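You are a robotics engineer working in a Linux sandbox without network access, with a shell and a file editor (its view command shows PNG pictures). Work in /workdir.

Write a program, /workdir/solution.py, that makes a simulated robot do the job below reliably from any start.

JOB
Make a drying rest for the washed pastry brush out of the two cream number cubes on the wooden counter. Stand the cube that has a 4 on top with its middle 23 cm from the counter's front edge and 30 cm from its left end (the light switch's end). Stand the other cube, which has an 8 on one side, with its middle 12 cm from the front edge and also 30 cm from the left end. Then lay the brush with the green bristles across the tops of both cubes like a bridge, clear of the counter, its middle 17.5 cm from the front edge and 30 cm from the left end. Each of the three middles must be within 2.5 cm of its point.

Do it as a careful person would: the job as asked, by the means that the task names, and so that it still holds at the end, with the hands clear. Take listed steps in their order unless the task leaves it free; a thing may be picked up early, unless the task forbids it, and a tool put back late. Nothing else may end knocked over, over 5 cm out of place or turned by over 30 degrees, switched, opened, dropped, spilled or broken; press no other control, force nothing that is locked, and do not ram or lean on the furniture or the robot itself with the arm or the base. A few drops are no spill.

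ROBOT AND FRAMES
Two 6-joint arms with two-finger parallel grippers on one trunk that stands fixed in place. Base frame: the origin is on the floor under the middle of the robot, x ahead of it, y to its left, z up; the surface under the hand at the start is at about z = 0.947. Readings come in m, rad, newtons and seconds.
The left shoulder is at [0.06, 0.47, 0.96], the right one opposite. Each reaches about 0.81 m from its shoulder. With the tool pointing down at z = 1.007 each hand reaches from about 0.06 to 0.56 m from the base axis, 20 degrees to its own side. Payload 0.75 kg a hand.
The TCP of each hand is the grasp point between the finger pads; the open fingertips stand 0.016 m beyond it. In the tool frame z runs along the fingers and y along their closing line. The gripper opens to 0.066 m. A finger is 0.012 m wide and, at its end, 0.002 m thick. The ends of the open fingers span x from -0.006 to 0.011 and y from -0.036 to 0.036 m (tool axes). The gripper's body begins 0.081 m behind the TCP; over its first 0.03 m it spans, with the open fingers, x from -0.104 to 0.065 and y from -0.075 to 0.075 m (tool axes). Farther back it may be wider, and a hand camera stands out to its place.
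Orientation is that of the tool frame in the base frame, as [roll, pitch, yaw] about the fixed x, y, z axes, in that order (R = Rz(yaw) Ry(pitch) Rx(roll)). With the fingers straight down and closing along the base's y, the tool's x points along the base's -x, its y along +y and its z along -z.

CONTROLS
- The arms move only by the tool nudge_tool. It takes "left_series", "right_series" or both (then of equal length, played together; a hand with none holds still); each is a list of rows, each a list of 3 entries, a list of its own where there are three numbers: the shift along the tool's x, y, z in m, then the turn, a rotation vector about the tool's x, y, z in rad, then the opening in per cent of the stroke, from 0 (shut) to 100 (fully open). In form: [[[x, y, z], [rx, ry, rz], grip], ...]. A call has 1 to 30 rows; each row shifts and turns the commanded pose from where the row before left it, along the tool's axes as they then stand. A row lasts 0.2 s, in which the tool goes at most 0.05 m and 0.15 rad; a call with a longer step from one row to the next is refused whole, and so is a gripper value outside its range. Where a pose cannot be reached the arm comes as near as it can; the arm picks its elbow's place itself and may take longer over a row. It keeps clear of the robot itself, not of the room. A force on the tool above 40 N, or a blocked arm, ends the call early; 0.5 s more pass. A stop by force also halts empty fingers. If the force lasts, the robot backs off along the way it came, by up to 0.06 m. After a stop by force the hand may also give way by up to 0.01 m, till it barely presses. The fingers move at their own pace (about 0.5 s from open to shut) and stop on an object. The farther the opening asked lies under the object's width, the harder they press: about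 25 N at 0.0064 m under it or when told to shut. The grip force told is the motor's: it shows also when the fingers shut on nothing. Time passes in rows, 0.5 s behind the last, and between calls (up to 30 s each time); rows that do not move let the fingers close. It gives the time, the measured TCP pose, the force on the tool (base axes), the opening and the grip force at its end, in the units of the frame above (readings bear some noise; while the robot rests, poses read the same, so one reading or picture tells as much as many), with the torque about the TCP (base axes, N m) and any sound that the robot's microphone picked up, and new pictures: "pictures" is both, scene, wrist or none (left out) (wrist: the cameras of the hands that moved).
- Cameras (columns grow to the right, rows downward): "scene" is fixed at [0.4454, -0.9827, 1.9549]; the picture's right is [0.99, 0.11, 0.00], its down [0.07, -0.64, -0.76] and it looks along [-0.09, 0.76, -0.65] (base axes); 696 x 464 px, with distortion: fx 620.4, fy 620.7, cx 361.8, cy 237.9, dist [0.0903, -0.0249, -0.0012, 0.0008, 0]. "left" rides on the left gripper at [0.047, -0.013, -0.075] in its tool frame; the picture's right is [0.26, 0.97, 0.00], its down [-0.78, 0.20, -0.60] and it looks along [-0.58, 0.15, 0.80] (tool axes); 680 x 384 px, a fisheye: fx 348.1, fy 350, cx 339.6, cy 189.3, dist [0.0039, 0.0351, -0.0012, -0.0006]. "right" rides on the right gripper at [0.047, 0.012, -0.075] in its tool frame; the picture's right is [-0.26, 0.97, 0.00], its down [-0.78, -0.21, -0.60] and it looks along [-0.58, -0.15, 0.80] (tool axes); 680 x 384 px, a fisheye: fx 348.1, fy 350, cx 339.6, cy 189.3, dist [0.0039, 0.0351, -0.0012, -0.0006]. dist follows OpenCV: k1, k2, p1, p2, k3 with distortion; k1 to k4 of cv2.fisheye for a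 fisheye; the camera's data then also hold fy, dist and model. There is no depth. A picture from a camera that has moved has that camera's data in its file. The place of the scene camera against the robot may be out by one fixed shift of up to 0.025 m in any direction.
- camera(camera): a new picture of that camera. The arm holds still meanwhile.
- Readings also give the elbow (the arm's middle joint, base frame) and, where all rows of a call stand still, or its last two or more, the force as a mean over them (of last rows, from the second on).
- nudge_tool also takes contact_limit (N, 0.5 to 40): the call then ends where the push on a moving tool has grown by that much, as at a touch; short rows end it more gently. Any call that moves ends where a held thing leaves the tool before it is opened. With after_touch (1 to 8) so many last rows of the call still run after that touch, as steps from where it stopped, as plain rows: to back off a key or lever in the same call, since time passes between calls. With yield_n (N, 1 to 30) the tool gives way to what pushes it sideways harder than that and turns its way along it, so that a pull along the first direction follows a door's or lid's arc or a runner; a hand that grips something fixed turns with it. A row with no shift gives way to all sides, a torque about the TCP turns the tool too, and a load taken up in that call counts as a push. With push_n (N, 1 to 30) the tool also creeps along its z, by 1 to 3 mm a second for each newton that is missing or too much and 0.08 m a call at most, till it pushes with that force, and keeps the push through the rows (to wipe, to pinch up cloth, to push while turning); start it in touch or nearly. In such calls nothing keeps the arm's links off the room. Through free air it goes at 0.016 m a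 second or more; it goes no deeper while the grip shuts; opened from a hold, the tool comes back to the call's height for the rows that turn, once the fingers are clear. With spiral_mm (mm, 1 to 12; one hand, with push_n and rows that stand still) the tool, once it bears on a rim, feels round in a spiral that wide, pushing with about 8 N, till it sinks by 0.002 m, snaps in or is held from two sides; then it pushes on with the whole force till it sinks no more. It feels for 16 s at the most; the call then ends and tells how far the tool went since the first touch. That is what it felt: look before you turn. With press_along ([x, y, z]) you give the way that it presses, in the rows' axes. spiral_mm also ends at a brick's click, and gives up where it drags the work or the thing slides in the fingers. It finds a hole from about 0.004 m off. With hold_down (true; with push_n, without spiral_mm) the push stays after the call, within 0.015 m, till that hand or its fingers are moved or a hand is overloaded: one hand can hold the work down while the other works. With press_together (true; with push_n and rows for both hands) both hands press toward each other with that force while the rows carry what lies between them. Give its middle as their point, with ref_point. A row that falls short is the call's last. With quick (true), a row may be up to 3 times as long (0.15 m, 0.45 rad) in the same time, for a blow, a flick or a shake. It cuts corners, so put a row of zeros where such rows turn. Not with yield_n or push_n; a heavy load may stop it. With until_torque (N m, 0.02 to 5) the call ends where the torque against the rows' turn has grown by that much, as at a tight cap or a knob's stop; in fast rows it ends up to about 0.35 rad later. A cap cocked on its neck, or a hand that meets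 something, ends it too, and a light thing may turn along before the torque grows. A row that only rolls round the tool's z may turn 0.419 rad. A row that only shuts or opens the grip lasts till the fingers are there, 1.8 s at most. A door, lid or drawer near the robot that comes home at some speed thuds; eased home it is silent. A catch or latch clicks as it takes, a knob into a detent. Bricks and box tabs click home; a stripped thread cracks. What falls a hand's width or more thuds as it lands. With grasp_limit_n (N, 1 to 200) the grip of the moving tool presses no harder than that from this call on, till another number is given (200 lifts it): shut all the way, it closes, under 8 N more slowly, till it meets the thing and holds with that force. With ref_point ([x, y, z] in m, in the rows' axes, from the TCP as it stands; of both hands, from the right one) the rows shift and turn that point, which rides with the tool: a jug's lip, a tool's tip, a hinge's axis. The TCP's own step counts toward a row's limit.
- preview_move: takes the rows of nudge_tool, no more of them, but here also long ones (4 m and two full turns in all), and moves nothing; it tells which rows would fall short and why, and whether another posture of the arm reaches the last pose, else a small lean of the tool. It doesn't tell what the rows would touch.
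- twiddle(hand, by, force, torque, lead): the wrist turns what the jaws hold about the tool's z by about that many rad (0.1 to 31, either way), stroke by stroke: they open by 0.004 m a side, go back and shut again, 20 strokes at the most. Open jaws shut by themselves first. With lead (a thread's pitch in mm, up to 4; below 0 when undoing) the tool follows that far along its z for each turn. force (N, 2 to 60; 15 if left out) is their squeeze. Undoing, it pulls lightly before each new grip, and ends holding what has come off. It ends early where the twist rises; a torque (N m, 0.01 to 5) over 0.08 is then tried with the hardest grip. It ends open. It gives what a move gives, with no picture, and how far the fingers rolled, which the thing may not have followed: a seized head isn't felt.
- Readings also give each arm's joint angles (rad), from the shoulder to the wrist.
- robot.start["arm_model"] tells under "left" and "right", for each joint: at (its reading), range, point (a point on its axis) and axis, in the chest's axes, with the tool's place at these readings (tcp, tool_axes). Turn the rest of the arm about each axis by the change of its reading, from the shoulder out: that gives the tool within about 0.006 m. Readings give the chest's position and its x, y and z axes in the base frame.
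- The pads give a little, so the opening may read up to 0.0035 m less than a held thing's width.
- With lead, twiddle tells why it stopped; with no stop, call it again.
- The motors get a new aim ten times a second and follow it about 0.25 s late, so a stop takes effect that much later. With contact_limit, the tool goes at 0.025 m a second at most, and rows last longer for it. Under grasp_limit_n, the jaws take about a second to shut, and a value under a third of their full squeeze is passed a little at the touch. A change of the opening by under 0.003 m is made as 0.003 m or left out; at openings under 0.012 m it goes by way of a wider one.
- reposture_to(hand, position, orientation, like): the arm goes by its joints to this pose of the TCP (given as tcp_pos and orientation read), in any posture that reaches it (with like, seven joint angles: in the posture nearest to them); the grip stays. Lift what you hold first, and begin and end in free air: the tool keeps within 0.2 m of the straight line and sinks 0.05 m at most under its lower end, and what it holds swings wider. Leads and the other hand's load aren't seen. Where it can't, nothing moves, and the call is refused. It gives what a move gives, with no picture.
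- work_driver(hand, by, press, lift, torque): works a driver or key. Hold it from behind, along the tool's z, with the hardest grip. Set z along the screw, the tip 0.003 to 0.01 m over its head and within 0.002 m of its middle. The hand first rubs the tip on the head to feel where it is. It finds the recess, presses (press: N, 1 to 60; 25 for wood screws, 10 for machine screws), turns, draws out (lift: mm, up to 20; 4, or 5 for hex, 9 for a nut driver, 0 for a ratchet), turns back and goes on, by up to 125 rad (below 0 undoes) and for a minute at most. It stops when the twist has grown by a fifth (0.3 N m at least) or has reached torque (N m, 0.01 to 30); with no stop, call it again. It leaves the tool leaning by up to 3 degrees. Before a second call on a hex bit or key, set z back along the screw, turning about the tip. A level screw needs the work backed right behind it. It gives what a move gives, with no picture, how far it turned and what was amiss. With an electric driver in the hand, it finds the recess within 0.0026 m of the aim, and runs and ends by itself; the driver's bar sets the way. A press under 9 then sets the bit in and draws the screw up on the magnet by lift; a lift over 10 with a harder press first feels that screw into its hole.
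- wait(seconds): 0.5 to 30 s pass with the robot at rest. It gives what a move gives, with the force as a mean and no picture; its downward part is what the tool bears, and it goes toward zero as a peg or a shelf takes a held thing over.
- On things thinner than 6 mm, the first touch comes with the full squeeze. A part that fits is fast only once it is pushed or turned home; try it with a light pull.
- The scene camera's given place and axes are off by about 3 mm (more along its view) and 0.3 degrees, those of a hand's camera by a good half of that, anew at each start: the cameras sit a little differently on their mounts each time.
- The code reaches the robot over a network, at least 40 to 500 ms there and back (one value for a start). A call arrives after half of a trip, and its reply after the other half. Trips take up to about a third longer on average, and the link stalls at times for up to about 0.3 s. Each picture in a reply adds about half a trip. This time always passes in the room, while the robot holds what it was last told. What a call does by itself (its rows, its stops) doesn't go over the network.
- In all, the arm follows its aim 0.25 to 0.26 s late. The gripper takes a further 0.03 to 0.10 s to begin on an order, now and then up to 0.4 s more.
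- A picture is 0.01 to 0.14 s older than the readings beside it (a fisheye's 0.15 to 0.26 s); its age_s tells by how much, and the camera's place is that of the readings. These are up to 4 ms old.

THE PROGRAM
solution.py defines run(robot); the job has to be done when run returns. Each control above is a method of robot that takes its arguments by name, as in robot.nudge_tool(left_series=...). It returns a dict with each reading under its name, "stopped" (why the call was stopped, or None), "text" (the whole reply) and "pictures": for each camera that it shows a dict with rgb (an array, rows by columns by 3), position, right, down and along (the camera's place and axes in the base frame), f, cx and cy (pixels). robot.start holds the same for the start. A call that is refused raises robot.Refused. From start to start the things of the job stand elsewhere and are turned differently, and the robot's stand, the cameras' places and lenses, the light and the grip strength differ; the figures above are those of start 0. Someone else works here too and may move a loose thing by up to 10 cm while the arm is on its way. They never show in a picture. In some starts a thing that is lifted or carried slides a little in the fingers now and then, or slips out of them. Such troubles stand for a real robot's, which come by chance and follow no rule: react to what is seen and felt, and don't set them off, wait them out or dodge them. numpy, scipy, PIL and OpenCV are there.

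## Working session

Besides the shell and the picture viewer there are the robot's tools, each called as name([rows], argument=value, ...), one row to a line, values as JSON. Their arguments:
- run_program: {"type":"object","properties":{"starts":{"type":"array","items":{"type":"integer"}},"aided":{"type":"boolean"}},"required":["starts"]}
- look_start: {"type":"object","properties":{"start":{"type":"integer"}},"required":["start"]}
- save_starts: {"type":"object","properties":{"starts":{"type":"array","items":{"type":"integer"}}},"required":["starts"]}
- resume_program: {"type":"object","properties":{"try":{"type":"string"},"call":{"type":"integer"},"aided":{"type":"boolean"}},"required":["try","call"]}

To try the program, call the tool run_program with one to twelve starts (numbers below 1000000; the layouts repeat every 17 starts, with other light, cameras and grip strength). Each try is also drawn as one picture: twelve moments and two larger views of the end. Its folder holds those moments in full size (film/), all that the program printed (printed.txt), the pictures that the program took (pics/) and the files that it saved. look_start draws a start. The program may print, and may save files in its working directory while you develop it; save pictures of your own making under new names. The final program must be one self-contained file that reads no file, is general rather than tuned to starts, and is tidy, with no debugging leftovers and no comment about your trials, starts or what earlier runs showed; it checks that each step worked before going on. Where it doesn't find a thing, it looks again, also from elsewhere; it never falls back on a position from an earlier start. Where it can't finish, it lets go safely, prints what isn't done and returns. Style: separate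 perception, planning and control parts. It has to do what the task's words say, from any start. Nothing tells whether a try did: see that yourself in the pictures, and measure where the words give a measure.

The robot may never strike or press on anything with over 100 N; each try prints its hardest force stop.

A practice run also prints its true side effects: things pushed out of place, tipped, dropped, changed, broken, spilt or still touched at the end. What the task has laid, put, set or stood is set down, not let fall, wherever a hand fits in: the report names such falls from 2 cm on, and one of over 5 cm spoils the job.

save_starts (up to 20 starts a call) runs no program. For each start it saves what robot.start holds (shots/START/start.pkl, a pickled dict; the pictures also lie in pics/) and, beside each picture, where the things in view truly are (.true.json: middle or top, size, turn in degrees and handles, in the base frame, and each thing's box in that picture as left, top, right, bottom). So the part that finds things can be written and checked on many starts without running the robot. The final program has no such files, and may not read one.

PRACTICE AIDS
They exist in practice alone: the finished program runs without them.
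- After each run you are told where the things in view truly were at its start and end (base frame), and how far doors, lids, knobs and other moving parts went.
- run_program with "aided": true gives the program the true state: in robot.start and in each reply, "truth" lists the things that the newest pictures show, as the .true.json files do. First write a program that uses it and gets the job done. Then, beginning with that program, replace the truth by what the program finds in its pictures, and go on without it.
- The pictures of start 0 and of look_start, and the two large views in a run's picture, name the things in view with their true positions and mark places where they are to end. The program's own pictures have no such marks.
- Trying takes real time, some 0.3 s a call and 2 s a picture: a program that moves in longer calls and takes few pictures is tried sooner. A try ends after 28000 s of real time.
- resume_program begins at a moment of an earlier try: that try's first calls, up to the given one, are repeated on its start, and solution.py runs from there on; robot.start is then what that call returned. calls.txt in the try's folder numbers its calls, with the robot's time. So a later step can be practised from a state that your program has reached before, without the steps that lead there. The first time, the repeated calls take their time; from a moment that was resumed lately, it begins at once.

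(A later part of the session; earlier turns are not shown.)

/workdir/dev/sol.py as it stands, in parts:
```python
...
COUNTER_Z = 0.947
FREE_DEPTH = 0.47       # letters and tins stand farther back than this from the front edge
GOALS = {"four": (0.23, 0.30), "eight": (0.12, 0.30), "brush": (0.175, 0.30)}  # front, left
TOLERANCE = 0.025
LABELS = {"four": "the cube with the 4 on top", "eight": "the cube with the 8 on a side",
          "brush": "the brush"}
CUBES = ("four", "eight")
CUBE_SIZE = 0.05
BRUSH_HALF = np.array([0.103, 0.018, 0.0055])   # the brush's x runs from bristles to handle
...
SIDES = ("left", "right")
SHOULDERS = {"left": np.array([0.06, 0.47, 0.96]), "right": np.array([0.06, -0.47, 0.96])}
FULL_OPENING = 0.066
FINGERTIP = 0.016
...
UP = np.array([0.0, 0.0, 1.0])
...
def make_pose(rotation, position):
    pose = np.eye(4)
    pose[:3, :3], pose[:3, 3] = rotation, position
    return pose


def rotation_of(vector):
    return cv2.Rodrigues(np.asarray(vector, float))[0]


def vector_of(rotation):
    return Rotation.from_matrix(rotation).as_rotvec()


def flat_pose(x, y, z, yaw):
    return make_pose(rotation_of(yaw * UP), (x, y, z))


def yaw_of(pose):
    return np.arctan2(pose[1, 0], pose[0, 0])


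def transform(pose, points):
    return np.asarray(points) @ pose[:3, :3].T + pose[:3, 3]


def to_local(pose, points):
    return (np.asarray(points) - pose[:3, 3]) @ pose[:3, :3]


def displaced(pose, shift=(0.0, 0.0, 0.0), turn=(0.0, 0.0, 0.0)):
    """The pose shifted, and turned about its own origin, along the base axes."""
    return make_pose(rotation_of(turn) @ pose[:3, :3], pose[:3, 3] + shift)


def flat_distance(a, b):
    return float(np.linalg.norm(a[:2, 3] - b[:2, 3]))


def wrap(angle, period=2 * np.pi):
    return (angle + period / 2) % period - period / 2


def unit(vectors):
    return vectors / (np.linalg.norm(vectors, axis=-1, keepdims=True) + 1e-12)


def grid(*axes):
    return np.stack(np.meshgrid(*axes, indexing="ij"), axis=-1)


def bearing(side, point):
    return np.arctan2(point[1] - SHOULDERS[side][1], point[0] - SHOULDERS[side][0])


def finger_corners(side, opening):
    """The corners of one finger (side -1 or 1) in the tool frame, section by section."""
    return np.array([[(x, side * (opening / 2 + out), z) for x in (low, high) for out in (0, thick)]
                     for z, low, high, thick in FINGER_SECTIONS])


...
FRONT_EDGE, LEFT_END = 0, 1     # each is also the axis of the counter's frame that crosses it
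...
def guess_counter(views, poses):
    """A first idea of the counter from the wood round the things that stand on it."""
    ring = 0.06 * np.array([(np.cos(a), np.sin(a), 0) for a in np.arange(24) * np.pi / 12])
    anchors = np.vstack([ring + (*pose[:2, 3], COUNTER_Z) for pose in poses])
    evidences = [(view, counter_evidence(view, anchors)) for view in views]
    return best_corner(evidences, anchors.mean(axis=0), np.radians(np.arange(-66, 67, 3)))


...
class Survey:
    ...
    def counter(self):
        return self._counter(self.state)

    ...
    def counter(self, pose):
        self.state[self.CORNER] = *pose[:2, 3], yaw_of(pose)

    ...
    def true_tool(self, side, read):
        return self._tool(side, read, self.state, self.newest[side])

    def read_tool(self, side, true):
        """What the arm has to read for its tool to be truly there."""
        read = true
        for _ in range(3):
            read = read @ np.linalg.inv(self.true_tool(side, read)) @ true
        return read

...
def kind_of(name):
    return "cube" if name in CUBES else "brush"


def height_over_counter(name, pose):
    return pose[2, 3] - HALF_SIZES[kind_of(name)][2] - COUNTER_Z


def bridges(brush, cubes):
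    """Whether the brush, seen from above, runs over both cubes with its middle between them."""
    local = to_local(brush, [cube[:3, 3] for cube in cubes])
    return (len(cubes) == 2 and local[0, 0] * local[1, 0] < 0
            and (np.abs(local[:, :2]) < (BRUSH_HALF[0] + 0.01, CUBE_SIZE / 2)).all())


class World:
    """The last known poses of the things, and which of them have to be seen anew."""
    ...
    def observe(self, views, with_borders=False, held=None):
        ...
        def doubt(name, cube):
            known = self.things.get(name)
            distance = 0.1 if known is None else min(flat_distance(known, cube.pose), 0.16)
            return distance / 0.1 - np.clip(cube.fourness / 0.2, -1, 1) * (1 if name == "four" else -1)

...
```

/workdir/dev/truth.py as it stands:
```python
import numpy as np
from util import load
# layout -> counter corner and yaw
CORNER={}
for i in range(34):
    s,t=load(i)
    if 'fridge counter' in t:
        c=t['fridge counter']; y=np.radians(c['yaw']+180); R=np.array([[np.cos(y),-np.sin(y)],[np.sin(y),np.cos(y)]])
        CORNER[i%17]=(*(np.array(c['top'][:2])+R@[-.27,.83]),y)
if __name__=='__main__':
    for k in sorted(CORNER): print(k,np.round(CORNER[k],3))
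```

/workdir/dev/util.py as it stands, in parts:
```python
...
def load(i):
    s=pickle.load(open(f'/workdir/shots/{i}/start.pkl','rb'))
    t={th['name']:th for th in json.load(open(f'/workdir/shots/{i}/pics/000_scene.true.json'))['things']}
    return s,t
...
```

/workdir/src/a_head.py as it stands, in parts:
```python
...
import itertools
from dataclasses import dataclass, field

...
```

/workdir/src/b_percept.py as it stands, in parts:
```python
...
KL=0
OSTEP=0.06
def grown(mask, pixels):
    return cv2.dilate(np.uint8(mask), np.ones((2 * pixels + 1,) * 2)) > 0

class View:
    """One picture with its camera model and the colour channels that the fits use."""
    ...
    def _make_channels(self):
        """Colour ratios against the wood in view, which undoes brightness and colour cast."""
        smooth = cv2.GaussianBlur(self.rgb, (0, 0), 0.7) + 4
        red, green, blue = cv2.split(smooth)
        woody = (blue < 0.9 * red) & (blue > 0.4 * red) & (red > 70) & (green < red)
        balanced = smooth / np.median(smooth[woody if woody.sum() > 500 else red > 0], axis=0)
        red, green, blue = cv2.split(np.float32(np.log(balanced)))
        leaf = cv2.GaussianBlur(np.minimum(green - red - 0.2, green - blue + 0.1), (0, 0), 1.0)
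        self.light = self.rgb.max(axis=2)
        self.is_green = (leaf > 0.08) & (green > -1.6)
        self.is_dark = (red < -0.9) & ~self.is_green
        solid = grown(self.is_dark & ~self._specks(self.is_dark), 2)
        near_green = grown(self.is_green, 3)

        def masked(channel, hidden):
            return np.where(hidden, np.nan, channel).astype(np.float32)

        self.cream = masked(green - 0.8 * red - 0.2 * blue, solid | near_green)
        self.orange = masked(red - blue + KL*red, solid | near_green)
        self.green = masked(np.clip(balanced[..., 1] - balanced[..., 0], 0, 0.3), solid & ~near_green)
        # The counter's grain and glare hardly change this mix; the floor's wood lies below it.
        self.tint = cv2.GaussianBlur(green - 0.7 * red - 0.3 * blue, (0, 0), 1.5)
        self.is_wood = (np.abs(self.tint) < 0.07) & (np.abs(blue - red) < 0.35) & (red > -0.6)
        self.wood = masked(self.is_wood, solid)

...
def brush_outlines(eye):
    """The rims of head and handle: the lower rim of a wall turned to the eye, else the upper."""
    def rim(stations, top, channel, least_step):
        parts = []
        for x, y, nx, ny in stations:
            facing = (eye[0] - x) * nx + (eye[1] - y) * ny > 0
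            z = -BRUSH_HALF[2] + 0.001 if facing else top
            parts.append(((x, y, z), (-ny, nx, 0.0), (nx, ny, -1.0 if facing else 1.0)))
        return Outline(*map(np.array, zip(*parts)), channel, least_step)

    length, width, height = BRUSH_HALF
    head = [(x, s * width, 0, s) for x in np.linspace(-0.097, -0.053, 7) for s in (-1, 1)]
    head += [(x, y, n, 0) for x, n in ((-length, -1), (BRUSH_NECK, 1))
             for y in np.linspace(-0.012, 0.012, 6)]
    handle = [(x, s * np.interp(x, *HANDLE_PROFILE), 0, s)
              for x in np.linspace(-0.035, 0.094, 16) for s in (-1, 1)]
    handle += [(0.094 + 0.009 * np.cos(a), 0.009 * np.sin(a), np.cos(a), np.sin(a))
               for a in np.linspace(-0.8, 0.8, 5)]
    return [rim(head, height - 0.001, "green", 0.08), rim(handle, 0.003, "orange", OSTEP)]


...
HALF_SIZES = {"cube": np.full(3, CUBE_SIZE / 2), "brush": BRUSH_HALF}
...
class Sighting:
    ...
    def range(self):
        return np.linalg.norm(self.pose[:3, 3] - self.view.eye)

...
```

```bash
cd /workdir && python - <<'E'
p='/workdir/src/b_percept.py'; s=open(p).read()
s=s.replace('KL=0\nOSTEP=0.06\n','').replace('red - blue + KL*red','1.6 * red - blue').replace('"orange", OSTEP','"orange", 0.09')
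open(p,'w').write(s)
E
cat > src/f_plan.py <<'E'
# ======================================================================================
# Planning: stances of a hand. A stance is x, y, z of the TCP, heading, and tilt outward.
# ======================================================================================

UPPER_ARM, FOREARM, WRIST_TO_TCP = 0.306, 0.300, 0.200
LONGEST_REACH = 0.592
CARRY_CLEARANCE = 0.03
HOVER = 0.08


@dataclass(frozen=True)
class Grasp:
    """How a kind of thing is taken."""
    opening: float
    widths: tuple       # what the opening reads with the thing in it
    symmetry: float     # turns of the hand by this angle give the same grasp
    tilts: tuple
    stand_off: float    # how far back the hand hovers to have the whole thing in view


GRASPS = {"cube": Grasp(FULL_OPENING, (0.043, 0.055), np.pi / 2, (0.0, 0.26, 0.52, 0.75, 0.92), 0.03),
          "brush": Grasp(0.052, (0.009, 0.028), np.pi, (0.0, 0.2, 0.4, 0.6, 0.75), 0.07)}


def stance_pose(stance):
    heading, tilt = stance[3:]
    rotation = rotation_of(heading * UP) @ rotation_of((0, -tilt, 0)) @ np.diag([-1.0, 1.0, -1.0])
    return make_pose(rotation, stance[:3])


def unwound(side, stance):
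    """The stance with its heading counted the way that the wrist can roll."""
    outward = bearing(side, stance)
    return np.r_[stance[:3], outward + wrap(stance[3] - outward), stance[4]]


def stance_of(side, pose):
    heading = np.arctan2(-pose[0, 1], pose[1, 1])
    forward = pose[0, 2] * np.cos(heading) + pose[1, 2] * np.sin(heading)
    return unwound(side, np.r_[pose[:3, 3], heading, np.arctan2(forward, -pose[2, 2])])


def raised(stance, height, back=0.0):
    return stance + (-back * np.cos(stance[3]), -back * np.sin(stance[3]), height, 0, 0)


def grasp_stance(name, pose, heading, tilt):
    """Cubes are held a little above their middle, the brush with the fingertips at its underside."""
    tips = FINGERTIP * np.cos(tilt) + 0.008 * np.sin(tilt)
    above_middle = 0.010 if name in CUBES else tips - BRUSH_HALF[2]
    return np.r_[pose[:3, 3] + above_middle * UP, heading, tilt]


def hover_stance(name, grasp):
    height = HOVER + (0.0 if name in CUBES else 0.015)
    return raised(grasp, height, GRASPS[kind_of(name)].stand_off + height * np.tan(grasp[4]))


def park_stance(side):
    return np.r_[SHOULDERS[side] + (0.24, 0.0, 0.19), 0.0, 0.0]


def wrist_offset(side, pose):
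    return pose[:3, 3] - WRIST_TO_TCP * pose[:3, 2] - SHOULDERS[side]


def spare_reach(side, stance):
    """How much farther the arm could stretch; negative where a joint forbids the stance."""
    pose = stance_pose(stance)
    wrist = wrist_offset(side, pose)
    distance, radius = np.linalg.norm(wrist), np.hypot(*wrist[:2])
    if distance > LONGEST_REACH or radius < 0.13 or abs(wrap(stance[3] - bearing(side, stance))) > 2.6:
        return -1.0
    slope = np.arcsin(wrist[2] / distance) - np.arccos(
        (distance ** 2 + FOREARM ** 2 - UPPER_ARM ** 2) / (2 * distance * FOREARM))
    forearm = np.r_[wrist[:2] / radius * np.cos(slope), np.sin(slope)]
    return LONGEST_REACH - distance if 0.3 < np.arccos(forearm @ pose[:3, 2]) < 2.1 else -1.0


def within_reach(side, pose):
    wrist = wrist_offset(side, pose)
    return displaced(pose, -unit(wrist) * max(0.0, np.linalg.norm(wrist) - LONGEST_REACH))


def line_of(start, end, step):
    """Stances from start to end that set off and arrive gently."""
    change = end - start
    count = max(np.linalg.norm(change[:3]) / step, np.linalg.norm(change[3:]) / (3.5 * step))
    shares = np.linspace(0, 1, int(count) + 2)[1:, None]
    return start + change * (1 - np.cos(np.pi * shares)) / 2


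# ======================================================================================
# Planning: keeping clear
# ======================================================================================

def box_points(low, high, step):
    return grid(*[np.linspace(a, b, int((b - a) / step) + 2) for a, b in zip(low, high)]).reshape(-1, 3)


def hand_points(opening):
    """Points on the fingers and on the gripper's body, in the tool frame."""
    parts = [box_points((-0.104, -0.075, -0.111), (0.065, 0.075, -0.081), 0.022)]
    for side in (-1, 1):
        sections = finger_corners(side, opening)
        parts += [np.linspace(a, b, 7).reshape(-1, 3) for a, b in zip(sections, sections[1:])]
    return np.vstack(parts)


HAND_POINTS = {kind: hand_points(grasp.opening) for kind, grasp in GRASPS.items()}
THING_POINTS = {kind: box_points(-half, half, 0.015) for kind, half in HALF_SIZES.items()}


def obstacles(world, but):
    """The other things, and what stands along the wall, as boxes: pose and half sizes."""
    boxes = [(pose, HALF_SIZES[kind_of(name)]) for name, pose in world.things.items() if name != but]
    return boxes + [(world.counter @ flat_pose(FREE_DEPTH + 0.5, 0, 0, 0), np.array([0.5, 3, 1]))]


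def clearance(points, boxes):
    return min(np.linalg.norm(np.maximum(np.abs(to_local(pose, points)) - half, 0), axis=1).min()
               for pose, half in boxes)


def neighbour(world, name, pose, room):
    """Another thing that is closer than room to this thing at this pose, if there is one."""
    points = transform(pose, THING_POINTS[kind_of(name)])
    gaps = {other: clearance(points, [(place, HALF_SIZES[kind_of(other)])])
            for other, place in world.things.items() if other != name}
    return min(gaps, key=gaps.get) if gaps and min(gaps.values()) < room else None


def carry_path(world, name, in_hand, start, end):
    """Stances from over start to over end: low, but clear of everything on the way."""
    kind, boxes = kind_of(name), obstacles(world, name)[:-1]
    points = np.vstack([HAND_POINTS[kind], transform(in_hand, THING_POINTS[kind])])
    lowest = min(start[2], end[2]) + CARRY_CLEARANCE
    path = np.vstack([start, line_of(start, end, 0.016)])
    path[:, 2] = lowest
    path[[0, -1], 2] = start[2] + CARRY_CLEARANCE, end[2] + CARRY_CLEARANCE
    for stance in path if boxes else []:
        while (stance[2] < lowest + CUBE_SIZE + 0.01
               and clearance(transform(stance_pose(stance), points), boxes) < CARRY_CLEARANCE - 0.005):
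            stance[2] += 0.005
    apart = np.linalg.norm(path[:, None, :2] - path[:, :2], axis=2)
    path[:, 2] = (path[:, 2] - 0.8 * np.maximum(apart - 0.02, 0)).max(axis=1)
    return path


# ======================================================================================
# Planning: the next move
# ======================================================================================

@dataclass
class Move:
    """One thing taken by one arm and set down elsewhere."""
    name: str
    side: str
    tilt: float
    heading: float
    end_heading: float
    end_pose: np.ndarray
    cost: float
    to_goal: bool = False


def holds(world, name, pose):
    """The best way for each arm and tilt to hold the thing at this pose: cost and heading."""
    kind, boxes, best = kind_of(name), obstacles(world, name), {}
    grasp = GRASPS[kind]
    for side, tilt in itertools.product(SIDES, grasp.tilts):
        outward = bearing(side, pose[:3, 3])
        for turn in wrap(yaw_of(pose) - outward + np.arange(0, 6.2, grasp.symmetry)):
            stance = grasp_stance(name, pose, outward + turn, tilt)
            if abs(turn) > 1.9 or spare_reach(side, stance) < 0:
                continue
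            hover = hover_stance(name, stance)
            spare = min(spare_reach(side, s) for s in (stance, hover, raised(stance, 0.045)))
            if spare < 0:
                continue
            room = min(clearance(transform(stance_pose(s), HAND_POINTS[kind]), boxes)
                       for s in np.linspace(stance, hover, 4))
            cost = 0.6 * tilt ** 2 + 0.3 * turn ** 2 + (0.02 / (spare + 0.012)) ** 2
            cost += (0.008 / (room + 1e-4)) ** 2
            if room > 0.004 and cost < best.get((side, tilt), (np.inf,))[0]:
                best[side, tilt] = (cost, outward + turn)
    return best


def best_move(name, start_holds, end_holds, end_pose, extra_cost=0.0):
    return cheapest(Move(name, *key, heading, end_holds[key][1], end_pose,
                         cost + end_holds[key][0] + extra_cost)
                    for key, (cost, heading) in start_holds.items() if key in end_holds)


def cheapest(moves):
    return min(filter(None, moves), key=lambda move: move.cost, default=None)


def goal_pose(world, name):
    depth, from_left = GOALS[name]
    height = CUBE_SIZE / 2 if name in CUBES else CUBE_SIZE + BRUSH_HALF[2]
    return world.counter @ flat_pose(depth, -from_left, height, 0)


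def miss(world, name):
    return flat_distance(world.things[name], goal_pose(world, name))


def goal_options(world, name):
    """Poses that fulfil the thing's goal, each with a cost for standing askew."""
    goal = goal_pose(world, name)
    if name in CUBES:
        return [(displaced(goal, turn=turn * UP), 0.8 * abs(turn)) for turn in np.radians([0, -30, 30])]
    back, front = (cube[:3, 3] for cube in world.cubes)
    middle = (goal[:2, 3] + (back[:2] + front[:2]) / 2) / 2
    return [(flat_pose(*middle, goal[2, 3], np.arctan2(*(back - front)[1::-1])), 0.0)]


def free_poses(world, name):
    """Poses on the bare front part of the counter, away from the goals and the other things."""
    depths, turns = ((0.11, 0.17, 0.23), (0, 45)) if name in CUBES else ((0.14, 0.19), (0, -30, 30))
    for depth, from_left, turn in itertools.product(depths, np.arange(0.1, 1.1, 0.04), turns):
        pose = world.counter @ flat_pose(depth, -from_left, HALF_SIZES[kind_of(name)][2], np.radians(turn))
        points = transform(pose, THING_POINTS[kind_of(name)])
        goals = [(goal_pose(world, cube), HALF_SIZES["cube"]) for cube in CUBES]
        if clearance(points, goals) > 0.07 and not neighbour(world, name, pose, 0.05):
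            yield pose


def plan_move(world, name, straight_to_goal):
    """The move to the goal, or else to a free place from which some arm can go on to the goal."""
    start = holds(world, name, world.things[name])
    ends = [(holds(world, name, pose), pose, cost) for pose, cost in goal_options(world, name)]
    direct = cheapest(best_move(name, start, *end) for end in ends) if straight_to_goal else None
    if direct:
        direct.to_goal = True
        if direct.cost < 3.0:
            return direct
    moves = [direct]
    for pose in free_poses(world, name) if start else []:
        there = holds(world, name, pose)
        onward = cheapest(best_move(name, there, *end) for end in ends)
        detour = 1.5 + flat_distance(pose, world.things[name]) + flat_distance(pose, ends[0][1])
        if onward or not straight_to_goal:
            moves.append(best_move(name, start, there, pose, detour + (onward.cost if onward else 5.0)))
    return cheapest(moves)


def brush_is_up(world):
    return height_over_counter("brush", world.things["brush"]) > CUBE_SIZE / 2


def is_done(world, name, allowance):
    if name == "brush" and not (brush_is_up(world) and bridges(world.things[name], world.cubes)):
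        return False
    return miss(world, name) < allowance


def in_the_way(world, name):
    """The thing that has to make room before this one can go to its goal, if any."""
    if name not in CUBES:
        return None
    if brush_is_up(world):
        return "brush"
    blocker = neighbour(world, name, goal_pose(world, name), 0.04)
    return None if blocker in CUBES and is_done(world, blocker, TOLERANCE) else blocker


def plan_step(world, name):
    """The next move toward this thing's goal: its own, or that of a thing that hems it in."""
    blocker = in_the_way(world, name)
    mover = blocker or name
    move = plan_move(world, mover, straight_to_goal=blocker is None)
    hemming = neighbour(world, mover, world.things[mover], 0.08)
    if move is None and hemming and not brush_is_up(world) and not is_done(world, hemming, TOLERANCE):
        move = plan_move(world, hemming, straight_to_goal=False)
    return move


def place_is_ready(world, move):
    if move.name == "brush" and move.to_goal:
        return bridges(move.end_pose, world.cubes)
    return not neighbour(world, move.name, move.end_pose, 0.008)


def border_vantage(world, turn):
    """Stances of the left hand: along the front edge toward the end, over the end, and back."""
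    depth, from_left, height, heading = [(0.05, 0.24, 0.16, 1.5), (0.15, 0.05, 0.14, 0.0),
                                         (0.05, 0.17, 0.15, -1.4), (0.13, 0.16, 0.16, 0.8)][turn % 4]
    return np.r_[transform(world.counter, (depth, -from_left, height)), yaw_of(world.counter) + heading, 0]


def search_vantages():
    for side, heading in [("left", -0.9), ("left", -0.2), ("left", 0.5), ("right", 0.9), ("right", 0.3)]:
        yield side, np.r_[SHOULDERS[side] + (0.34 * np.cos(heading), 0.34 * np.sin(heading), 0.18),
                          heading, 0.0]


E
cat > src/g_control.py <<'E'
# ======================================================================================
# Control: one arm
# ======================================================================================

class Mishap(Exception):
    """A move did not go as planned; the hand withdraws and looks again."""


class GiveUp(Exception):
    """The job cannot be finished."""


def tool_reading(reply, side):
    rotation = Rotation.from_euler("xyz", reply[f"{side}_orientation"]).as_matrix()
    return make_pose(rotation, reply[f"{side}_tcp_pos"])


def rows_through(poses, grip):
    rows = []
    for before, after in zip(poses, poses[1:]):
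        step = np.linalg.inv(before) @ after
        shift, turn = step[:3, 3], vector_of(step[:3, :3])
        count = int(max(np.linalg.norm(shift) / 0.045, np.linalg.norm(turn) / 0.14)) + 1
        rows += [[(shift @ rotation_of(turn * k / count) / count).tolist(), (turn / count).tolist(), grip]
                 for k in range(count)]
    return rows


class Arm:
    """Moves are steps from the pose read, so repeating one makes up for sag and friction."""

    def __init__(self, job, side):
        self.job, self.side, self.survey = job, side, job.world.survey
        self.opening = FULL_OPENING
        self.held = None

    def reading(self, name):
        return self.job.reply[f"{self.side}_{name}"]

    @property
    def pose(self):
        return self.survey.true_tool(self.side, tool_reading(self.job.reply, self.side))

    @property
    def stance(self):
        return stance_of(self.side, self.pose)

    def _send(self, poses, **options):
        rows = rows_through(poses, 100 * self.opening / FULL_OPENING)
        for first in range(0, len(rows), 30):
            self.job.reply = self.job.robot.nudge_tool(
                **{f"{self.side}_series": rows[first:first + 30]}, **options)
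            if self.held and not self.has(self.held):
                raise Mishap(f"{LABELS[self.held]} left the fingers")
            if self.job.reply["stopped"]:
                raise Mishap(f"the {self.side} arm was stopped: {self.job.reply['stopped']}")

    def has(self, name):
        least, most = GRASPS[kind_of(name)].widths
        return least < self.reading("grip_width") < most

    def follow(self, stances, **options):
        poses = [within_reach(self.side, self.survey.read_tool(self.side, stance_pose(stance)))
                 for stance in stances]
        self._send([tool_reading(self.job.reply, self.side)] + poses, **options)

    def move_to(self, stance, step=0.025, **options):
        self.follow(line_of(self.stance, unwound(self.side, stance), step), **options)

    def settle_at(self, stance, across=0.004, height=0.006, **options):
        """Correct the stance until it is right, or as right as the joints' friction lets it be."""
        for _ in range(4):
            error = unwound(self.side, stance) - self.stance
            if (np.linalg.norm(error[:2]) < across and abs(error[2]) < height
                    and np.abs(error[3:]).max() < 0.03):
                return
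            self.move_to(stance, **options)

    def shift(self, vector, **options):
        read = tool_reading(self.job.reply, self.side)
        self._send([read, displaced(read, vector)], **options)

    def set_opening(self, opening):
        self.opening = opening
        self.shift(np.zeros(3))

    def touch_down(self, z):
        """Sink in small steps until something bears the hand, near the height z, then ease off."""
        step, free_force, lag = 0.003, None, 0.0
        self.shift(-UP * max(self.pose[2, 3] - z - 0.014, 0.0), contact_limit=25)
        for _ in range(20):
            before = self.pose[2, 3]
            self.shift(-UP * step)
            sunk, force = before - self.pose[2, 3], self.reading("contact_force")[2]
            if sunk > 0.7 * step:
                free_force, lag = force, 0.0
            else:
                lag += step - sunk
            borne = free_force is not None and lag > 0.003 and force - free_force > 4
            if borne or (lag > 0.003 and force > 24):
                self.shift(UP * min(lag, 0.006))
                return
            if self.pose[2, 3] < z - 0.015:
                break
        raise Mishap("nothing was felt where the hand should have touched")

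    def rise(self):
        """Straight up to where the hand passes over everything on the counter."""
        for _ in range(3):
            missing = COUNTER_Z + CUBE_SIZE + 0.06 - self.pose[2, 3]
            if missing > 0.012:
                self.move_to(raised(self.stance, missing, missing * np.tan(self.stance[4])), step=0.015)

    def travel_to(self, stance):
        self.rise()
        self.move_to(stance)


# ======================================================================================
# Control: the job
# ======================================================================================

class Job:
    MOST_MOVES = 18

    def __init__(self, robot):
        self.robot, self.reply = robot, robot.start
        self.world = World()
        self.arms = {side: Arm(self, side) for side in SIDES}
        self.placings = dict.fromkeys(GOALS, 0)

    def carry_out(self):
        views = [self._view(camera, picture) for camera, picture in self.robot.start["pictures"].items()]
        self.world.observe(views)
        self.survey_counter(views)
        for _ in range(self.MOST_MOVES):
            try:
                self.search()
                name = self.next_thing() or self.final_check()
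                if name is None:
                    return
                move = plan_step(self.world, name)
                if move is None:
                    raise GiveUp(f"no arm can bring {LABELS[name]} to its place")
                self.transfer(move)
            except Mishap as mishap:
                print(f"Looking again: {mishap}.")
                self.withdraw()
        raise GiveUp("too many attempts")

    def next_thing(self):
        """The first thing that is not in its place. Bettering a place is tried only so often."""
        def allowance(name):
            settled = self.placings[name] >= 3 or (name in CUBES and self.placings["brush"])
            return 0.021 if settled else 0.012 + 0.002 * self.placings[name]

        return next((name for name in GOALS if not is_done(self.world, name, allowance(name))), None)

    def final_check(self):
        """See all three things once more with the hands away."""
        self.world.unsure = set(GOALS)
        self.look("left")
        self.park()
        self.look("left")
        self.search()
        self.park()
        return self.next_thing()

    # ---- looking ----

    def _view(self, camera, picture):
        if camera == "scene":
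            return View(picture, camera)
        return View(picture, camera, tool_reading(self.reply, camera), self.reply[f"{camera}_grip_width"])

    def look(self, side, with_borders=False):
        self.reply = self.robot.wait(seconds=0.5)
        views = [self._view(camera, self.robot.camera(camera=camera)["pictures"][camera])
                 for camera in ("scene", side)]
        self.world.observe(views, with_borders, held=self.arms[side].held)
        return views

    def survey_counter(self, views):
        world, arm = self.world, self.arms["left"]
        if not world.things:
            self.search()
            views = self.look("left")
        world.survey.counter = guess_counter(views, world.things.values())
        self.park(but="left")
        for turn in range(8):
            vantage = border_vantage(world, turn)
            if spare_reach("left", vantage) >= 0:
                arm.travel_to(vantage)
                self.look("left", with_borders=True)
            if turn >= 2 and min(world.border_looks) >= 2:
                return
            if turn % 2 and not world.border_looks[LEFT_END]:
                world.survey.counter = world.counter @ flat_pose(0, 0.12, 0, 0)
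        if not min(world.border_looks):
            raise GiveUp("the counter's front left corner was not found")

    def search(self):
        """Look from one place after another until no thing is in doubt."""
        for side, vantage in list(search_vantages()) * 2:
            if not self.world.unsure:
                return
            self.park(but=side)
            self.arms[side].travel_to(vantage)
            self.look(side)
        if self.world.unsure:
            raise GiveUp(" and ".join(LABELS[name] for name in sorted(self.world.unsure)) + " not found")

    # ---- moving ----

    def park(self, but=None):
        for side, arm in self.arms.items():
            if side != but and np.linalg.norm(arm.stance[:3] - park_stance(side)[:3]) > 0.08:
                arm.travel_to(park_stance(side))

    def transfer(self, move):
        self.park(but=move.side)
        grasp = self.reach_for(move)
        if grasp is None:
            return
        origin = self.world.things[move.name]
        in_hand = self.take(move, grasp)
        self.carry(move, in_hand, move.end_pose, move.end_heading)
        self.look(move.side)
        if not place_is_ready(self.world, move):
            self.carry(move, in_hand, origin, grasp[3])
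            move.end_pose, move.end_heading, move.to_goal = origin, grasp[3], False
        self.set_down(move, in_hand)

    def aim(self, move, planned):
        """Look, and give the grasp for the thing as it now lies; None if it has gone elsewhere."""
        self.look(move.side)
        seen_by, pose = self.world.seen_by.get(move.name, set()), self.world.things[move.name]
        turn = wrap(yaw_of(pose) - planned[3], GRASPS[kind_of(move.name)].symmetry)
        grasp = grasp_stance(move.name, pose, planned[3] + turn, move.tilt)
        if np.linalg.norm(grasp[:3] - planned[:3]) > 0.03 or abs(turn) > 0.3:
            return None
        if move.side not in seen_by:
            self.world.unsure.add(move.name)
            raise Mishap(f"the hand's camera does not show {LABELS[move.name]}")
        return grasp if place_is_ready(self.world, move) else None

    def reach_for(self, move):
        """Bring the open fingers round the thing, aiming anew at each stage."""
        name, arm = move.name, self.arms[move.side]
        grasp = grasp_stance(name, self.world.things[name], move.heading, move.tilt)
        arm.opening = GRASPS[kind_of(name)].opening
        arm.travel_to(hover_stance(name, grasp))
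        grasp = self.aim(move, grasp)
        if grasp is None:
            return None
        hover = hover_stance(name, grasp)
        entry = grasp + (hover - grasp) * (0.6 if name in CUBES else 0.42)
        arm.move_to(entry, step=0.015)
        arm.settle_at(entry)
        aimed = self.aim(move, grasp)
        if aimed is None:
            return None
        arm.settle_at(entry + aimed - grasp, across=0.003)
        if name in CUBES:
            arm.move_to(aimed, step=0.01, contact_limit=22)
            arm.settle_at(aimed, across=0.006, contact_limit=22)
        else:
            arm.move_to(raised(aimed, 0.016), step=0.01, contact_limit=22)
            arm.touch_down(aimed[2])
        return self.aim(move, aimed)

    def take(self, move, grasp):
        """Shut the fingers. Gives the thing's pose in the tool frame."""
        name, arm = move.name, self.arms[move.side]
        in_hand = np.linalg.inv(stance_pose(grasp)) @ self.world.things[name]
        in_hand[:3, 3] = to_local(arm.pose, self.world.things[name][:3, 3]) * (1, 0, 1)
        self.world.unsure.add(name)
        arm.set_opening(0.0)
        if not arm.has(name):
            raise Mishap(f"the fingers missed {LABELS[name]}")
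        arm.held = name
        return in_hand

    def holding_stance(self, move, in_hand, pose, heading):
        stance = np.r_[pose[:3, 3], heading, move.tilt]
        stance[:3] -= stance_pose(stance)[:3, :3] @ in_hand[:3, 3]
        return unwound(move.side, stance)

    def carry(self, move, in_hand, pose, heading):
        arm = self.arms[move.side]
        start = arm.stance
        start[2] -= height_over_counter(move.name, arm.pose @ in_hand) % CUBE_SIZE * 0
        path = carry_path(self.world, move.name, in_hand, start,
                          self.holding_stance(move, in_hand, pose, heading))
        arm.move_to(path[0], step=0.012)
        arm.settle_at(path[0], across=0.01)
        arm.follow(path[1:])
        arm.settle_at(path[-1])
        self.world.things[move.name] = arm.pose @ in_hand

    def set_down(self, move, in_hand):
        name, arm = move.name, self.arms[move.side]
        end = self.holding_stance(move, in_hand, move.end_pose, move.end_heading)
        arm.settle_at(np.r_[end[:2], arm.stance[2], end[3:]], across=0.003)
        arm.touch_down(end[2])
        arm.held = None
        self.world.things[name] = flat_pose(*move.end_pose[:3, 3], yaw_of(arm.pose @ in_hand))
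        arm.set_opening(GRASPS[kind_of(name)].opening)
        self.placings[name] += move.to_goal
        arm.move_to(hover_stance(name, arm.stance), step=0.015)
        self.look(move.side)

    def withdraw(self):
        """Let go where nothing can fall far, lift the hands clear and look."""
        for side, arm in self.arms.items():
            if arm.held or arm.pose[2, 3] < COUNTER_Z + 0.13:
                arm.held = None
                arm.set_opening(FULL_OPENING)
                arm.move_to(hover_stance("brush", arm.stance), step=0.015)
                self.look(side)

    def unfinished(self):
        world = self.world
        return [LABELS[name] for name in GOALS if len(world.things) < len(GOALS) or name in world.unsure
                or not min(world.border_looks) or not is_done(world, name, TOLERANCE)]


def run(robot):
    job = Job(robot)
    try:
        job.carry_out()
    except (GiveUp, Mishap, robot.Refused) as reason:
        print(f"Stopping: {reason}.")
        job.withdraw()
    for label in job.unfinished():
        print(f"Not done: {label} is not known to be in its place.")
E
cat > dev/t5.py <<'E'
from lib import *
from t3 import CORNER
import time
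for i in range(17):
    s,t=load(i); W=S.World(); x,y,a=CORNER[i]; W.survey.counter=S.flat_pose(x,y,.947,a)
    for n,k in (('four','left date cube'),('eight','right date cube'),('brush','pastry brush')):
        W.things[n]=S.flat_pose(*t[k]['centre'],np.radians(t[k]['yaw']+180))
    o='';t0=time.time()
    for _ in range(8):
        n=next((n for n in S.GOALS if not S.is_done(W,n,.012)),None)
        if n is None: break
        m=S.plan_step(W,n)
        if m is None: o+=' FAIL '+n; break
        l=S.to_local(W.counter,m.end_pose[:3,3])
        o+=' | %s %s t%.0f h%.0f>%.0f c%.1f%s'%(m.name[0],m.side[0],*np.degrees([m.tilt,m.heading,m.end_heading]),m.cost,'' if m.to_goal else ' ->(%.2f,%.2f)'%(l[0],-l[1]))
        W.things[m.name]=m.end_pose
    print(i,o,'%.1fs'%(time.time()-t0),[round(float(S.spare_reach('left',S.border_vantage(W,k))),2) for k in range(4)])
print([round(float(S.spare_reach(s,v)),2) for s,v in S.search_vantages()],S.spare_reach('left',S.park_stance('left')))
E
python dev/t5.py
```

```text
0  | f l t15 h-39>-0 c0.6 | e r t53 h51>90 c1.6 | b r t34 h-0>0 c4.4 ->(0.14,0.42) | b l t34 h0>-0 c1.3 0.4s [0.09, 0.11, 0.13, 0.08]
1  | f l t0 h-13>0 c0.1 | e l t43 h-88>0 c1.0 | b l t0 h0>-0 c0.5 0.1s [0.16, 0.11, 0.18, 0.12]
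2  | f l t15 h10>0 c0.3 | e l t53 h-80>0 c1.8 | b l t23 h-0>-0 c1.0 0.1s [0.13, 0.12, 0.16, 0.11]
3  | f l t15 h-4>0 c0.3 | e l t53 h-31>0 c1.7 | b l t23 h-0>-0 c0.8 0.1s [0.13, 0.12, 0.16, 0.11]
4  | b l t34 h-0>0 c7.6 ->(0.14,0.18) | f l t30 h-54>0 c1.0 | e l t53 h-25>-0 c1.7 | b l t11 h0>0 c0.6 0.3s [0.08, 0.08, 0.12, 0.06]
5  | f l t15 h19>-0 c0.3 | e l t43 h-84>0 c1.1 | b l t11 h0>0 c0.5 0.1s [0.15, 0.12, 0.17, 0.12]
6  | f l t30 h-21>-0 c0.5 | e r t30 h77>45 c3.6 ->(0.11,0.58) | e l t43 h-45>-0 c0.9 | b l t23 h-0>0 c0.8 0.8s [0.11, 0.08, 0.13, 0.07]
7  | f l t15 h-45>-0 c0.4 | e l t53 h-37>0 c1.4 | b l t11 h-0>0 c0.5 0.1s [0.15, 0.12, 0.17, 0.12]
8  | f l t15 h-0>-0 c0.2 | e r t30 h14>45 c3.0 ->(0.11,0.62) | e l t15 h-45>-0 c0.4 | b l t23 h-0>0 c0.7 0.7s [0.16, 0.11, 0.18, 0.12]
9  | f l t15 h-58>0 c0.5 | e l t53 h-6>0 c1.7 | b l t11 h0>-0 c0.7 0.1s [0.13, 0.12, 0.16, 0.11]
10  | f l t15 h-7>0 c0.3 | e l t53 h-21>0 c1.6 | b l t11 h-0>-0 c0.7 0.1s [0.13, 0.12, 0.16, 0.11]
11  | f l t15 h-3>0 c0.3 | e r t30 h8>45 c3.1 ->(0.11,0.54) | e l t30 h-45>0 c0.6 | b l t11 h-0>-0 c0.8 0.7s [0.13, 0.12, 0.16, 0.11]
12  | f l t0 h50>45 c0.1 | e l t15 h-21>45 c0.3 | b l t0 h45>45 c0.4 0.1s [0.18, 0.09, 0.18, 0.12]
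13  | f l t15 h7>0 c0.3 | e l t43 h-32>0 c1.0 | b l t11 h-0>-0 c0.8 0.1s [0.13, 0.12, 0.16, 0.11]
14  | b l t11 h-0>0 c3.5 ->(0.14,0.42) | f l t15 h-26>-0 c0.4 | e l t43 h-48>-0 c1.2 | b l t11 h0>0 c0.7 0.3s [0.11, 0.08, 0.13, 0.07]
15  | f l t15 h-36>0 c0.3 | e r t15 h66>45 c2.9 ->(0.11,0.58) | e l t30 h-45>0 c0.7 | b l t11 h-0>-0 c0.7 0.7s [0.13, 0.12, 0.16, 0.11]
16  | f l t0 h9>-0 c0.2 | e l t30 h-70>0 c0.6 | b l t0 h-0>0 c0.6 0.1s [0.15, 0.12, 0.17, 0.12]
[0.08, 0.08, 0.08, 0.08, 0.08] 0.1340698743257876
```

```bash
cd /workdir && python - <<'E'
p='/workdir/src/f_plan.py'; s=open(p).read()
s=s.replace('''    back, front = (cube[:3, 3] for cube in world.cubes)
    middle''','''    back, front = ((world.things[cube] if is_done(world, cube, TOLERANCE) else goal_pose(world, cube))[:3, 3]
                   for cube in CUBES)
    middle''')
s=s.replace('''def border_vantage(''','''def holding_stance(move, in_hand):
    """Where the hand is when the thing in it stands at the move's end."""
    stance = np.r_[move.end_pose[:3, 3], move.end_heading, move.tilt]
    stance[:3] -= stance_pose(stance)[:3, :3] @ in_hand[:3, 3]
    return unwound(move.side, stance)


def border_vantage(''')
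a=s.index('def search_vantages():')
s=s[:a]+'''def search_vantages(world):
    """Sides and stances to look from, the nearest to where a missing thing was last seen first."""
    vantages = [(side, np.r_[SHOULDERS[side] + (0.34 * np.cos(heading), 0.34 * np.sin(heading), 0.17),
                             heading, 0.0])
                for side, heading in [("left", -0.9), ("left", -0.4), ("left", 0.2), ("left", 0.8),
                                      ("left", -1.25), ("right", 1.0), ("right", 0.5)]]
    last_seen = [world.things[name] for name in sorted(world.unsure) if name in world.things]
    if last_seen:
        vantages.sort(key=lambda v: np.linalg.norm((raised(v[1], 0, -0.15)[:3] - last_seen[0][:3, 3])[:2]))
    return vantages


'''
open(p,'w').write(s)

p='/workdir/src/g_control.py'; s=open(p).read()
s=s.replace("list(search_vantages()) * 2","search_vantages(self.world) * 2")
a=s.index('    def transfer(self, move):'); b=s.index('    def aim(self')
s=s[:a]+'''    def transfer(self, move):
        self.park(but=move.side)
        grasp = self.reach_for(move)
        if grasp is None:
            return
        back = replace(move, end_pose=self.world.things[move.name], end_heading=grasp[3], to_goal=False)
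        in_hand = self.take(move, grasp)
        self.carry(back, move, in_hand)
        self.look(move.side)
        if not place_is_ready(self.world, move):
            self.carry(move, back, in_hand)
            move = back
        self.set_down(move, in_hand)

'''+s[b:]
a=s.index('    def holding_stance(self'); b=s.index('    def unfinished(self')
s=s[:a]+'''    def carry(self, origin, move, in_hand):
        """From the end of one move to just over the end of another."""
        arm = self.arms[move.side]
        path = carry_path(self.world, move.name, in_hand,
                          holding_stance(origin, in_hand), holding_stance(move, in_hand))
        try:
            arm.move_to(path[0], step=0.012)
            arm.settle_at(path[0], across=0.01)
            arm.follow(path[1:])
            arm.settle_at(path[-1], across=0.003)
        finally:
            carried = arm.pose @ in_hand
            self.world.things[move.name] = flat_pose(*carried[:2, 3], move.end_pose[2, 3], yaw_of(carried))

    def set_down(self, move, in_hand):
        name, arm = move.name, self.arms[move.side]
        end = holding_stance(move, in_hand)
        arm.settle_at(np.r_[end[:2], arm.stance[2], end[3:]], across=0.003)
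        arm.touch_down(end[2])
        arm.let_go(GRASPS[kind_of(name)].opening)
        self.placings[name] += move.to_goal
        arm.move_to(hover_stance(name, arm.stance), step=0.015)
        self.look(move.side)

    def withdraw(self):
        """Set down what is still held, lift the hands clear and look."""
        for side, arm in self.arms.items():
            if arm.held and arm.has(arm.held):
                with suppress(Mishap):
                    arm.shift(-UP * max(arm.pose[2, 3] - COUNTER_Z, 0.0), contact_limit=18)
            if arm.held or arm.pose[2, 3] < COUNTER_Z + 0.13:
                arm.let_go(FULL_OPENING)
                arm.move_to(hover_stance("brush", arm.stance), step=0.015)
                self.look(side)

'''+s[b:]
s=s.replace('''    def touch_down(self, z):''','''    def let_go(self, opening):
        self.held = None
        self.set_opening(opening)

    def touch_down(self, z):''')
s=s.replace('''        print(f"Stopping: {reason}.")
        job.withdraw()
''','''        print(f"Stopping: {reason}.")
        with suppress(Mishap, robot.Refused):
            job.withdraw()
''')
open(p,'w').write(s)
p='/workdir/src/a_head.py'; s=open(p).read()
s=s.replace("from dataclasses import dataclass, field","from contextlib import suppress\nfrom dataclasses import dataclass, replace")
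open(p,'w').write(s)
E
cat > src/z_debug.py <<'E'


# ---------------- development only ----------------
import pickle, time, traceback
_LOG = open("log.txt", "w")
_REC = []
def _log(*a): print(*a, file=_LOG, flush=True)
_TRUE = {"four": "left date cube", "eight": "right date cube", "brush": "pastry brush"}
_truth = {}
class _Spy:
    def __init__(s, r): s.r = r; s.start = r.start; s.Refused = r.Refused; s._note(r.start); _REC.append(("start", {}, r.start))
    def _note(s, rep):
        for t in rep.get("truth") or []: _truth[t["name"]] = t
    def __getattr__(s, n):
        def call(**kw):
            rep = getattr(s.r, n)(**kw); _REC.append((n, kw, rep)); s._note(rep)
            if n == "nudge_tool":
                side = "left" if "left_series" in kw else "right"; rows = kw[side + "_series"]
                st = stance_of(side, tool_reading(rep, side))
                _log("    #%d t%.0f %s n%d d%.0f read %s h%.0f t%.0f F%s w%.1f %s" % (len(_REC) - 1, rep["clock"], side[0], len(rows), 1e3 * sum(np.linalg.norm(r[0]) for r in rows),
                     (st[:3] * 1e3).round(1), *np.degrees(st[3:]), rep[side + "_contact_force"], rep[side + "_grip_width"] * 1e3, rep["stopped"] or ""),
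                     *[l for l in rep["text"].split("\n") if not l.startswith(("left", "right", "chest", "clock", "truth"))][:2])
            return rep
        return call
_observe = World.observe
def _obs(self, views, *a, **k):
    _observe(self, views, *a, **k)
    o = []
    for n, cams in self.seen_by.items():
        p = self.things[n]; l = to_local(self.counter, p[:3, 3]); t = _truth.get(_TRUE[n])
        e = " e%s" % ((p[:3, 3] - t["centre"]) * 1e3).round().astype(int) if t else ""
        o.append("%s:%s (%.0f,%.0f)%s" % (n[0], "".join(sorted(c[0] for c in cams)), l[0] * 1e3, -l[1] * 1e3, e))
    c = self.counter
    _log("  LOOK #%d" % (len(_REC) - 1), " ".join(o), "| corner %.0f %.0f %.1f" % (c[0, 3] * 1e3, c[1, 3] * 1e3, np.degrees(yaw_of(c))), self.border_looks, sorted(self.unsure))
World.observe = _obs
def _wrap(cls, name):
    f = getattr(cls, name)
    def g(self, *a, **k):
        m = a[0] if a and isinstance(a[0], Move) else None
        _log(name.upper(), "%s %s t%.0f h%.0f>%.0f goal=%s end %s" % (m.name, m.side, *np.degrees([m.tilt, m.heading, m.end_heading]), m.to_goal, m.end_pose[:3, 3].round(3)) if name == "transfer" else (a if name == "touch_down" else ""))
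        try: return f(self, *a, **k)
        except Mishap as e: _log("!! mishap in", name, e); raise
    setattr(cls, name, g)
for _n in ("transfer", "take", "carry", "set_down", "withdraw", "final_check"): _wrap(Job, _n)
_wrap(Arm, "touch_down")
_run = run
def run(robot):
    spy = _Spy(robot)
    try: _run(spy)
    except Exception: _log(traceback.format_exc()); print(traceback.format_exc()[-600:])
    pickle.dump(_REC, open("rec.pkl", "wb"))
E
cat > dev/build.sh <<'E'
#!/bin/bash
cd /workdir
if [ "$1" = final ]; then cat src/[a-y]_*.py > solution.py; else cat src/[a-z]_*.py > solution.py; fi
python -m pyflakes solution.py 2>/dev/null; python -c "import ast;ast.parse(open('/workdir/solution.py').read())"
E
chmod +x dev/build.sh; dev/build.sh; sed -i 's/S.search_vantages()/S.search_vantages(W)/' dev/t5.py; python dev/t5.py | sed -n '1p;5p;15p;$p'; df -h /workdir | tail -1
```

```text
0  | f l t15 h-39>-0 c0.6 | e r t53 h51>90 c1.6 | b r t34 h-0>0 c4.4 ->(0.14,0.42) | b l t34 h0>-0 c1.3 0.4s [0.09, 0.11, 0.13, 0.08]
4  | b l t34 h-0>0 c3.0 ->(0.14,0.18) | f l t30 h-54>0 c1.0 | e l t53 h-25>-0 c1.7 | b l t11 h0>0 c0.6 0.3s [0.08, 0.08, 0.12, 0.06]
14  | b l t11 h-0>30 c2.8 ->(0.14,0.10) | f l t15 h-26>-0 c0.4 | e l t43 h-48>-0 c1.2 | b l t11 h30>0 c0.5 0.3s [0.11, 0.08, 0.13, 0.07]
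[0.09, 0.09, 0.09, 0.09, 0.09, 0.09, 0.09] 0.1340698743257876
/dev/vda        252G  1.7G   80G   3% /
```

run_program(starts=[16], aided=true)

```text
start 16: the program ran to its end; ended at 170 s after 137 calls; force stops 0; side effects: none; picture: runs/007_start16/film.png
truly, at the start (base frame, m): left date cube middle [0.484, 0.411, 0.972], turned -171.0 degrees; fridge counter top [0.52, -0.25, 0.947], turned -180.0 degrees; right date cube middle [0.441, 0.044, 0.972], turned 110.0 degrees; pastry brush middle [0.388, 0.178, 0.953], turned 180.0 degrees
truly, at the end (base frame, m): left date cube middle [0.481, 0.282, 0.972], turned -179.0 degrees; fridge counter top [0.52, -0.25, 0.947], turned -180.0 degrees; right date cube middle [0.369, 0.285, 0.972], turned 180.0 degrees; pastry brush middle [0.421, 0.283, 1.003], turned 178.0 degrees
truly, parts that move: kitty tin lid turns from 0 (shut) to 80 (open) degrees: -0 at the start, -0 to -0 on the way, -0 at the end
```

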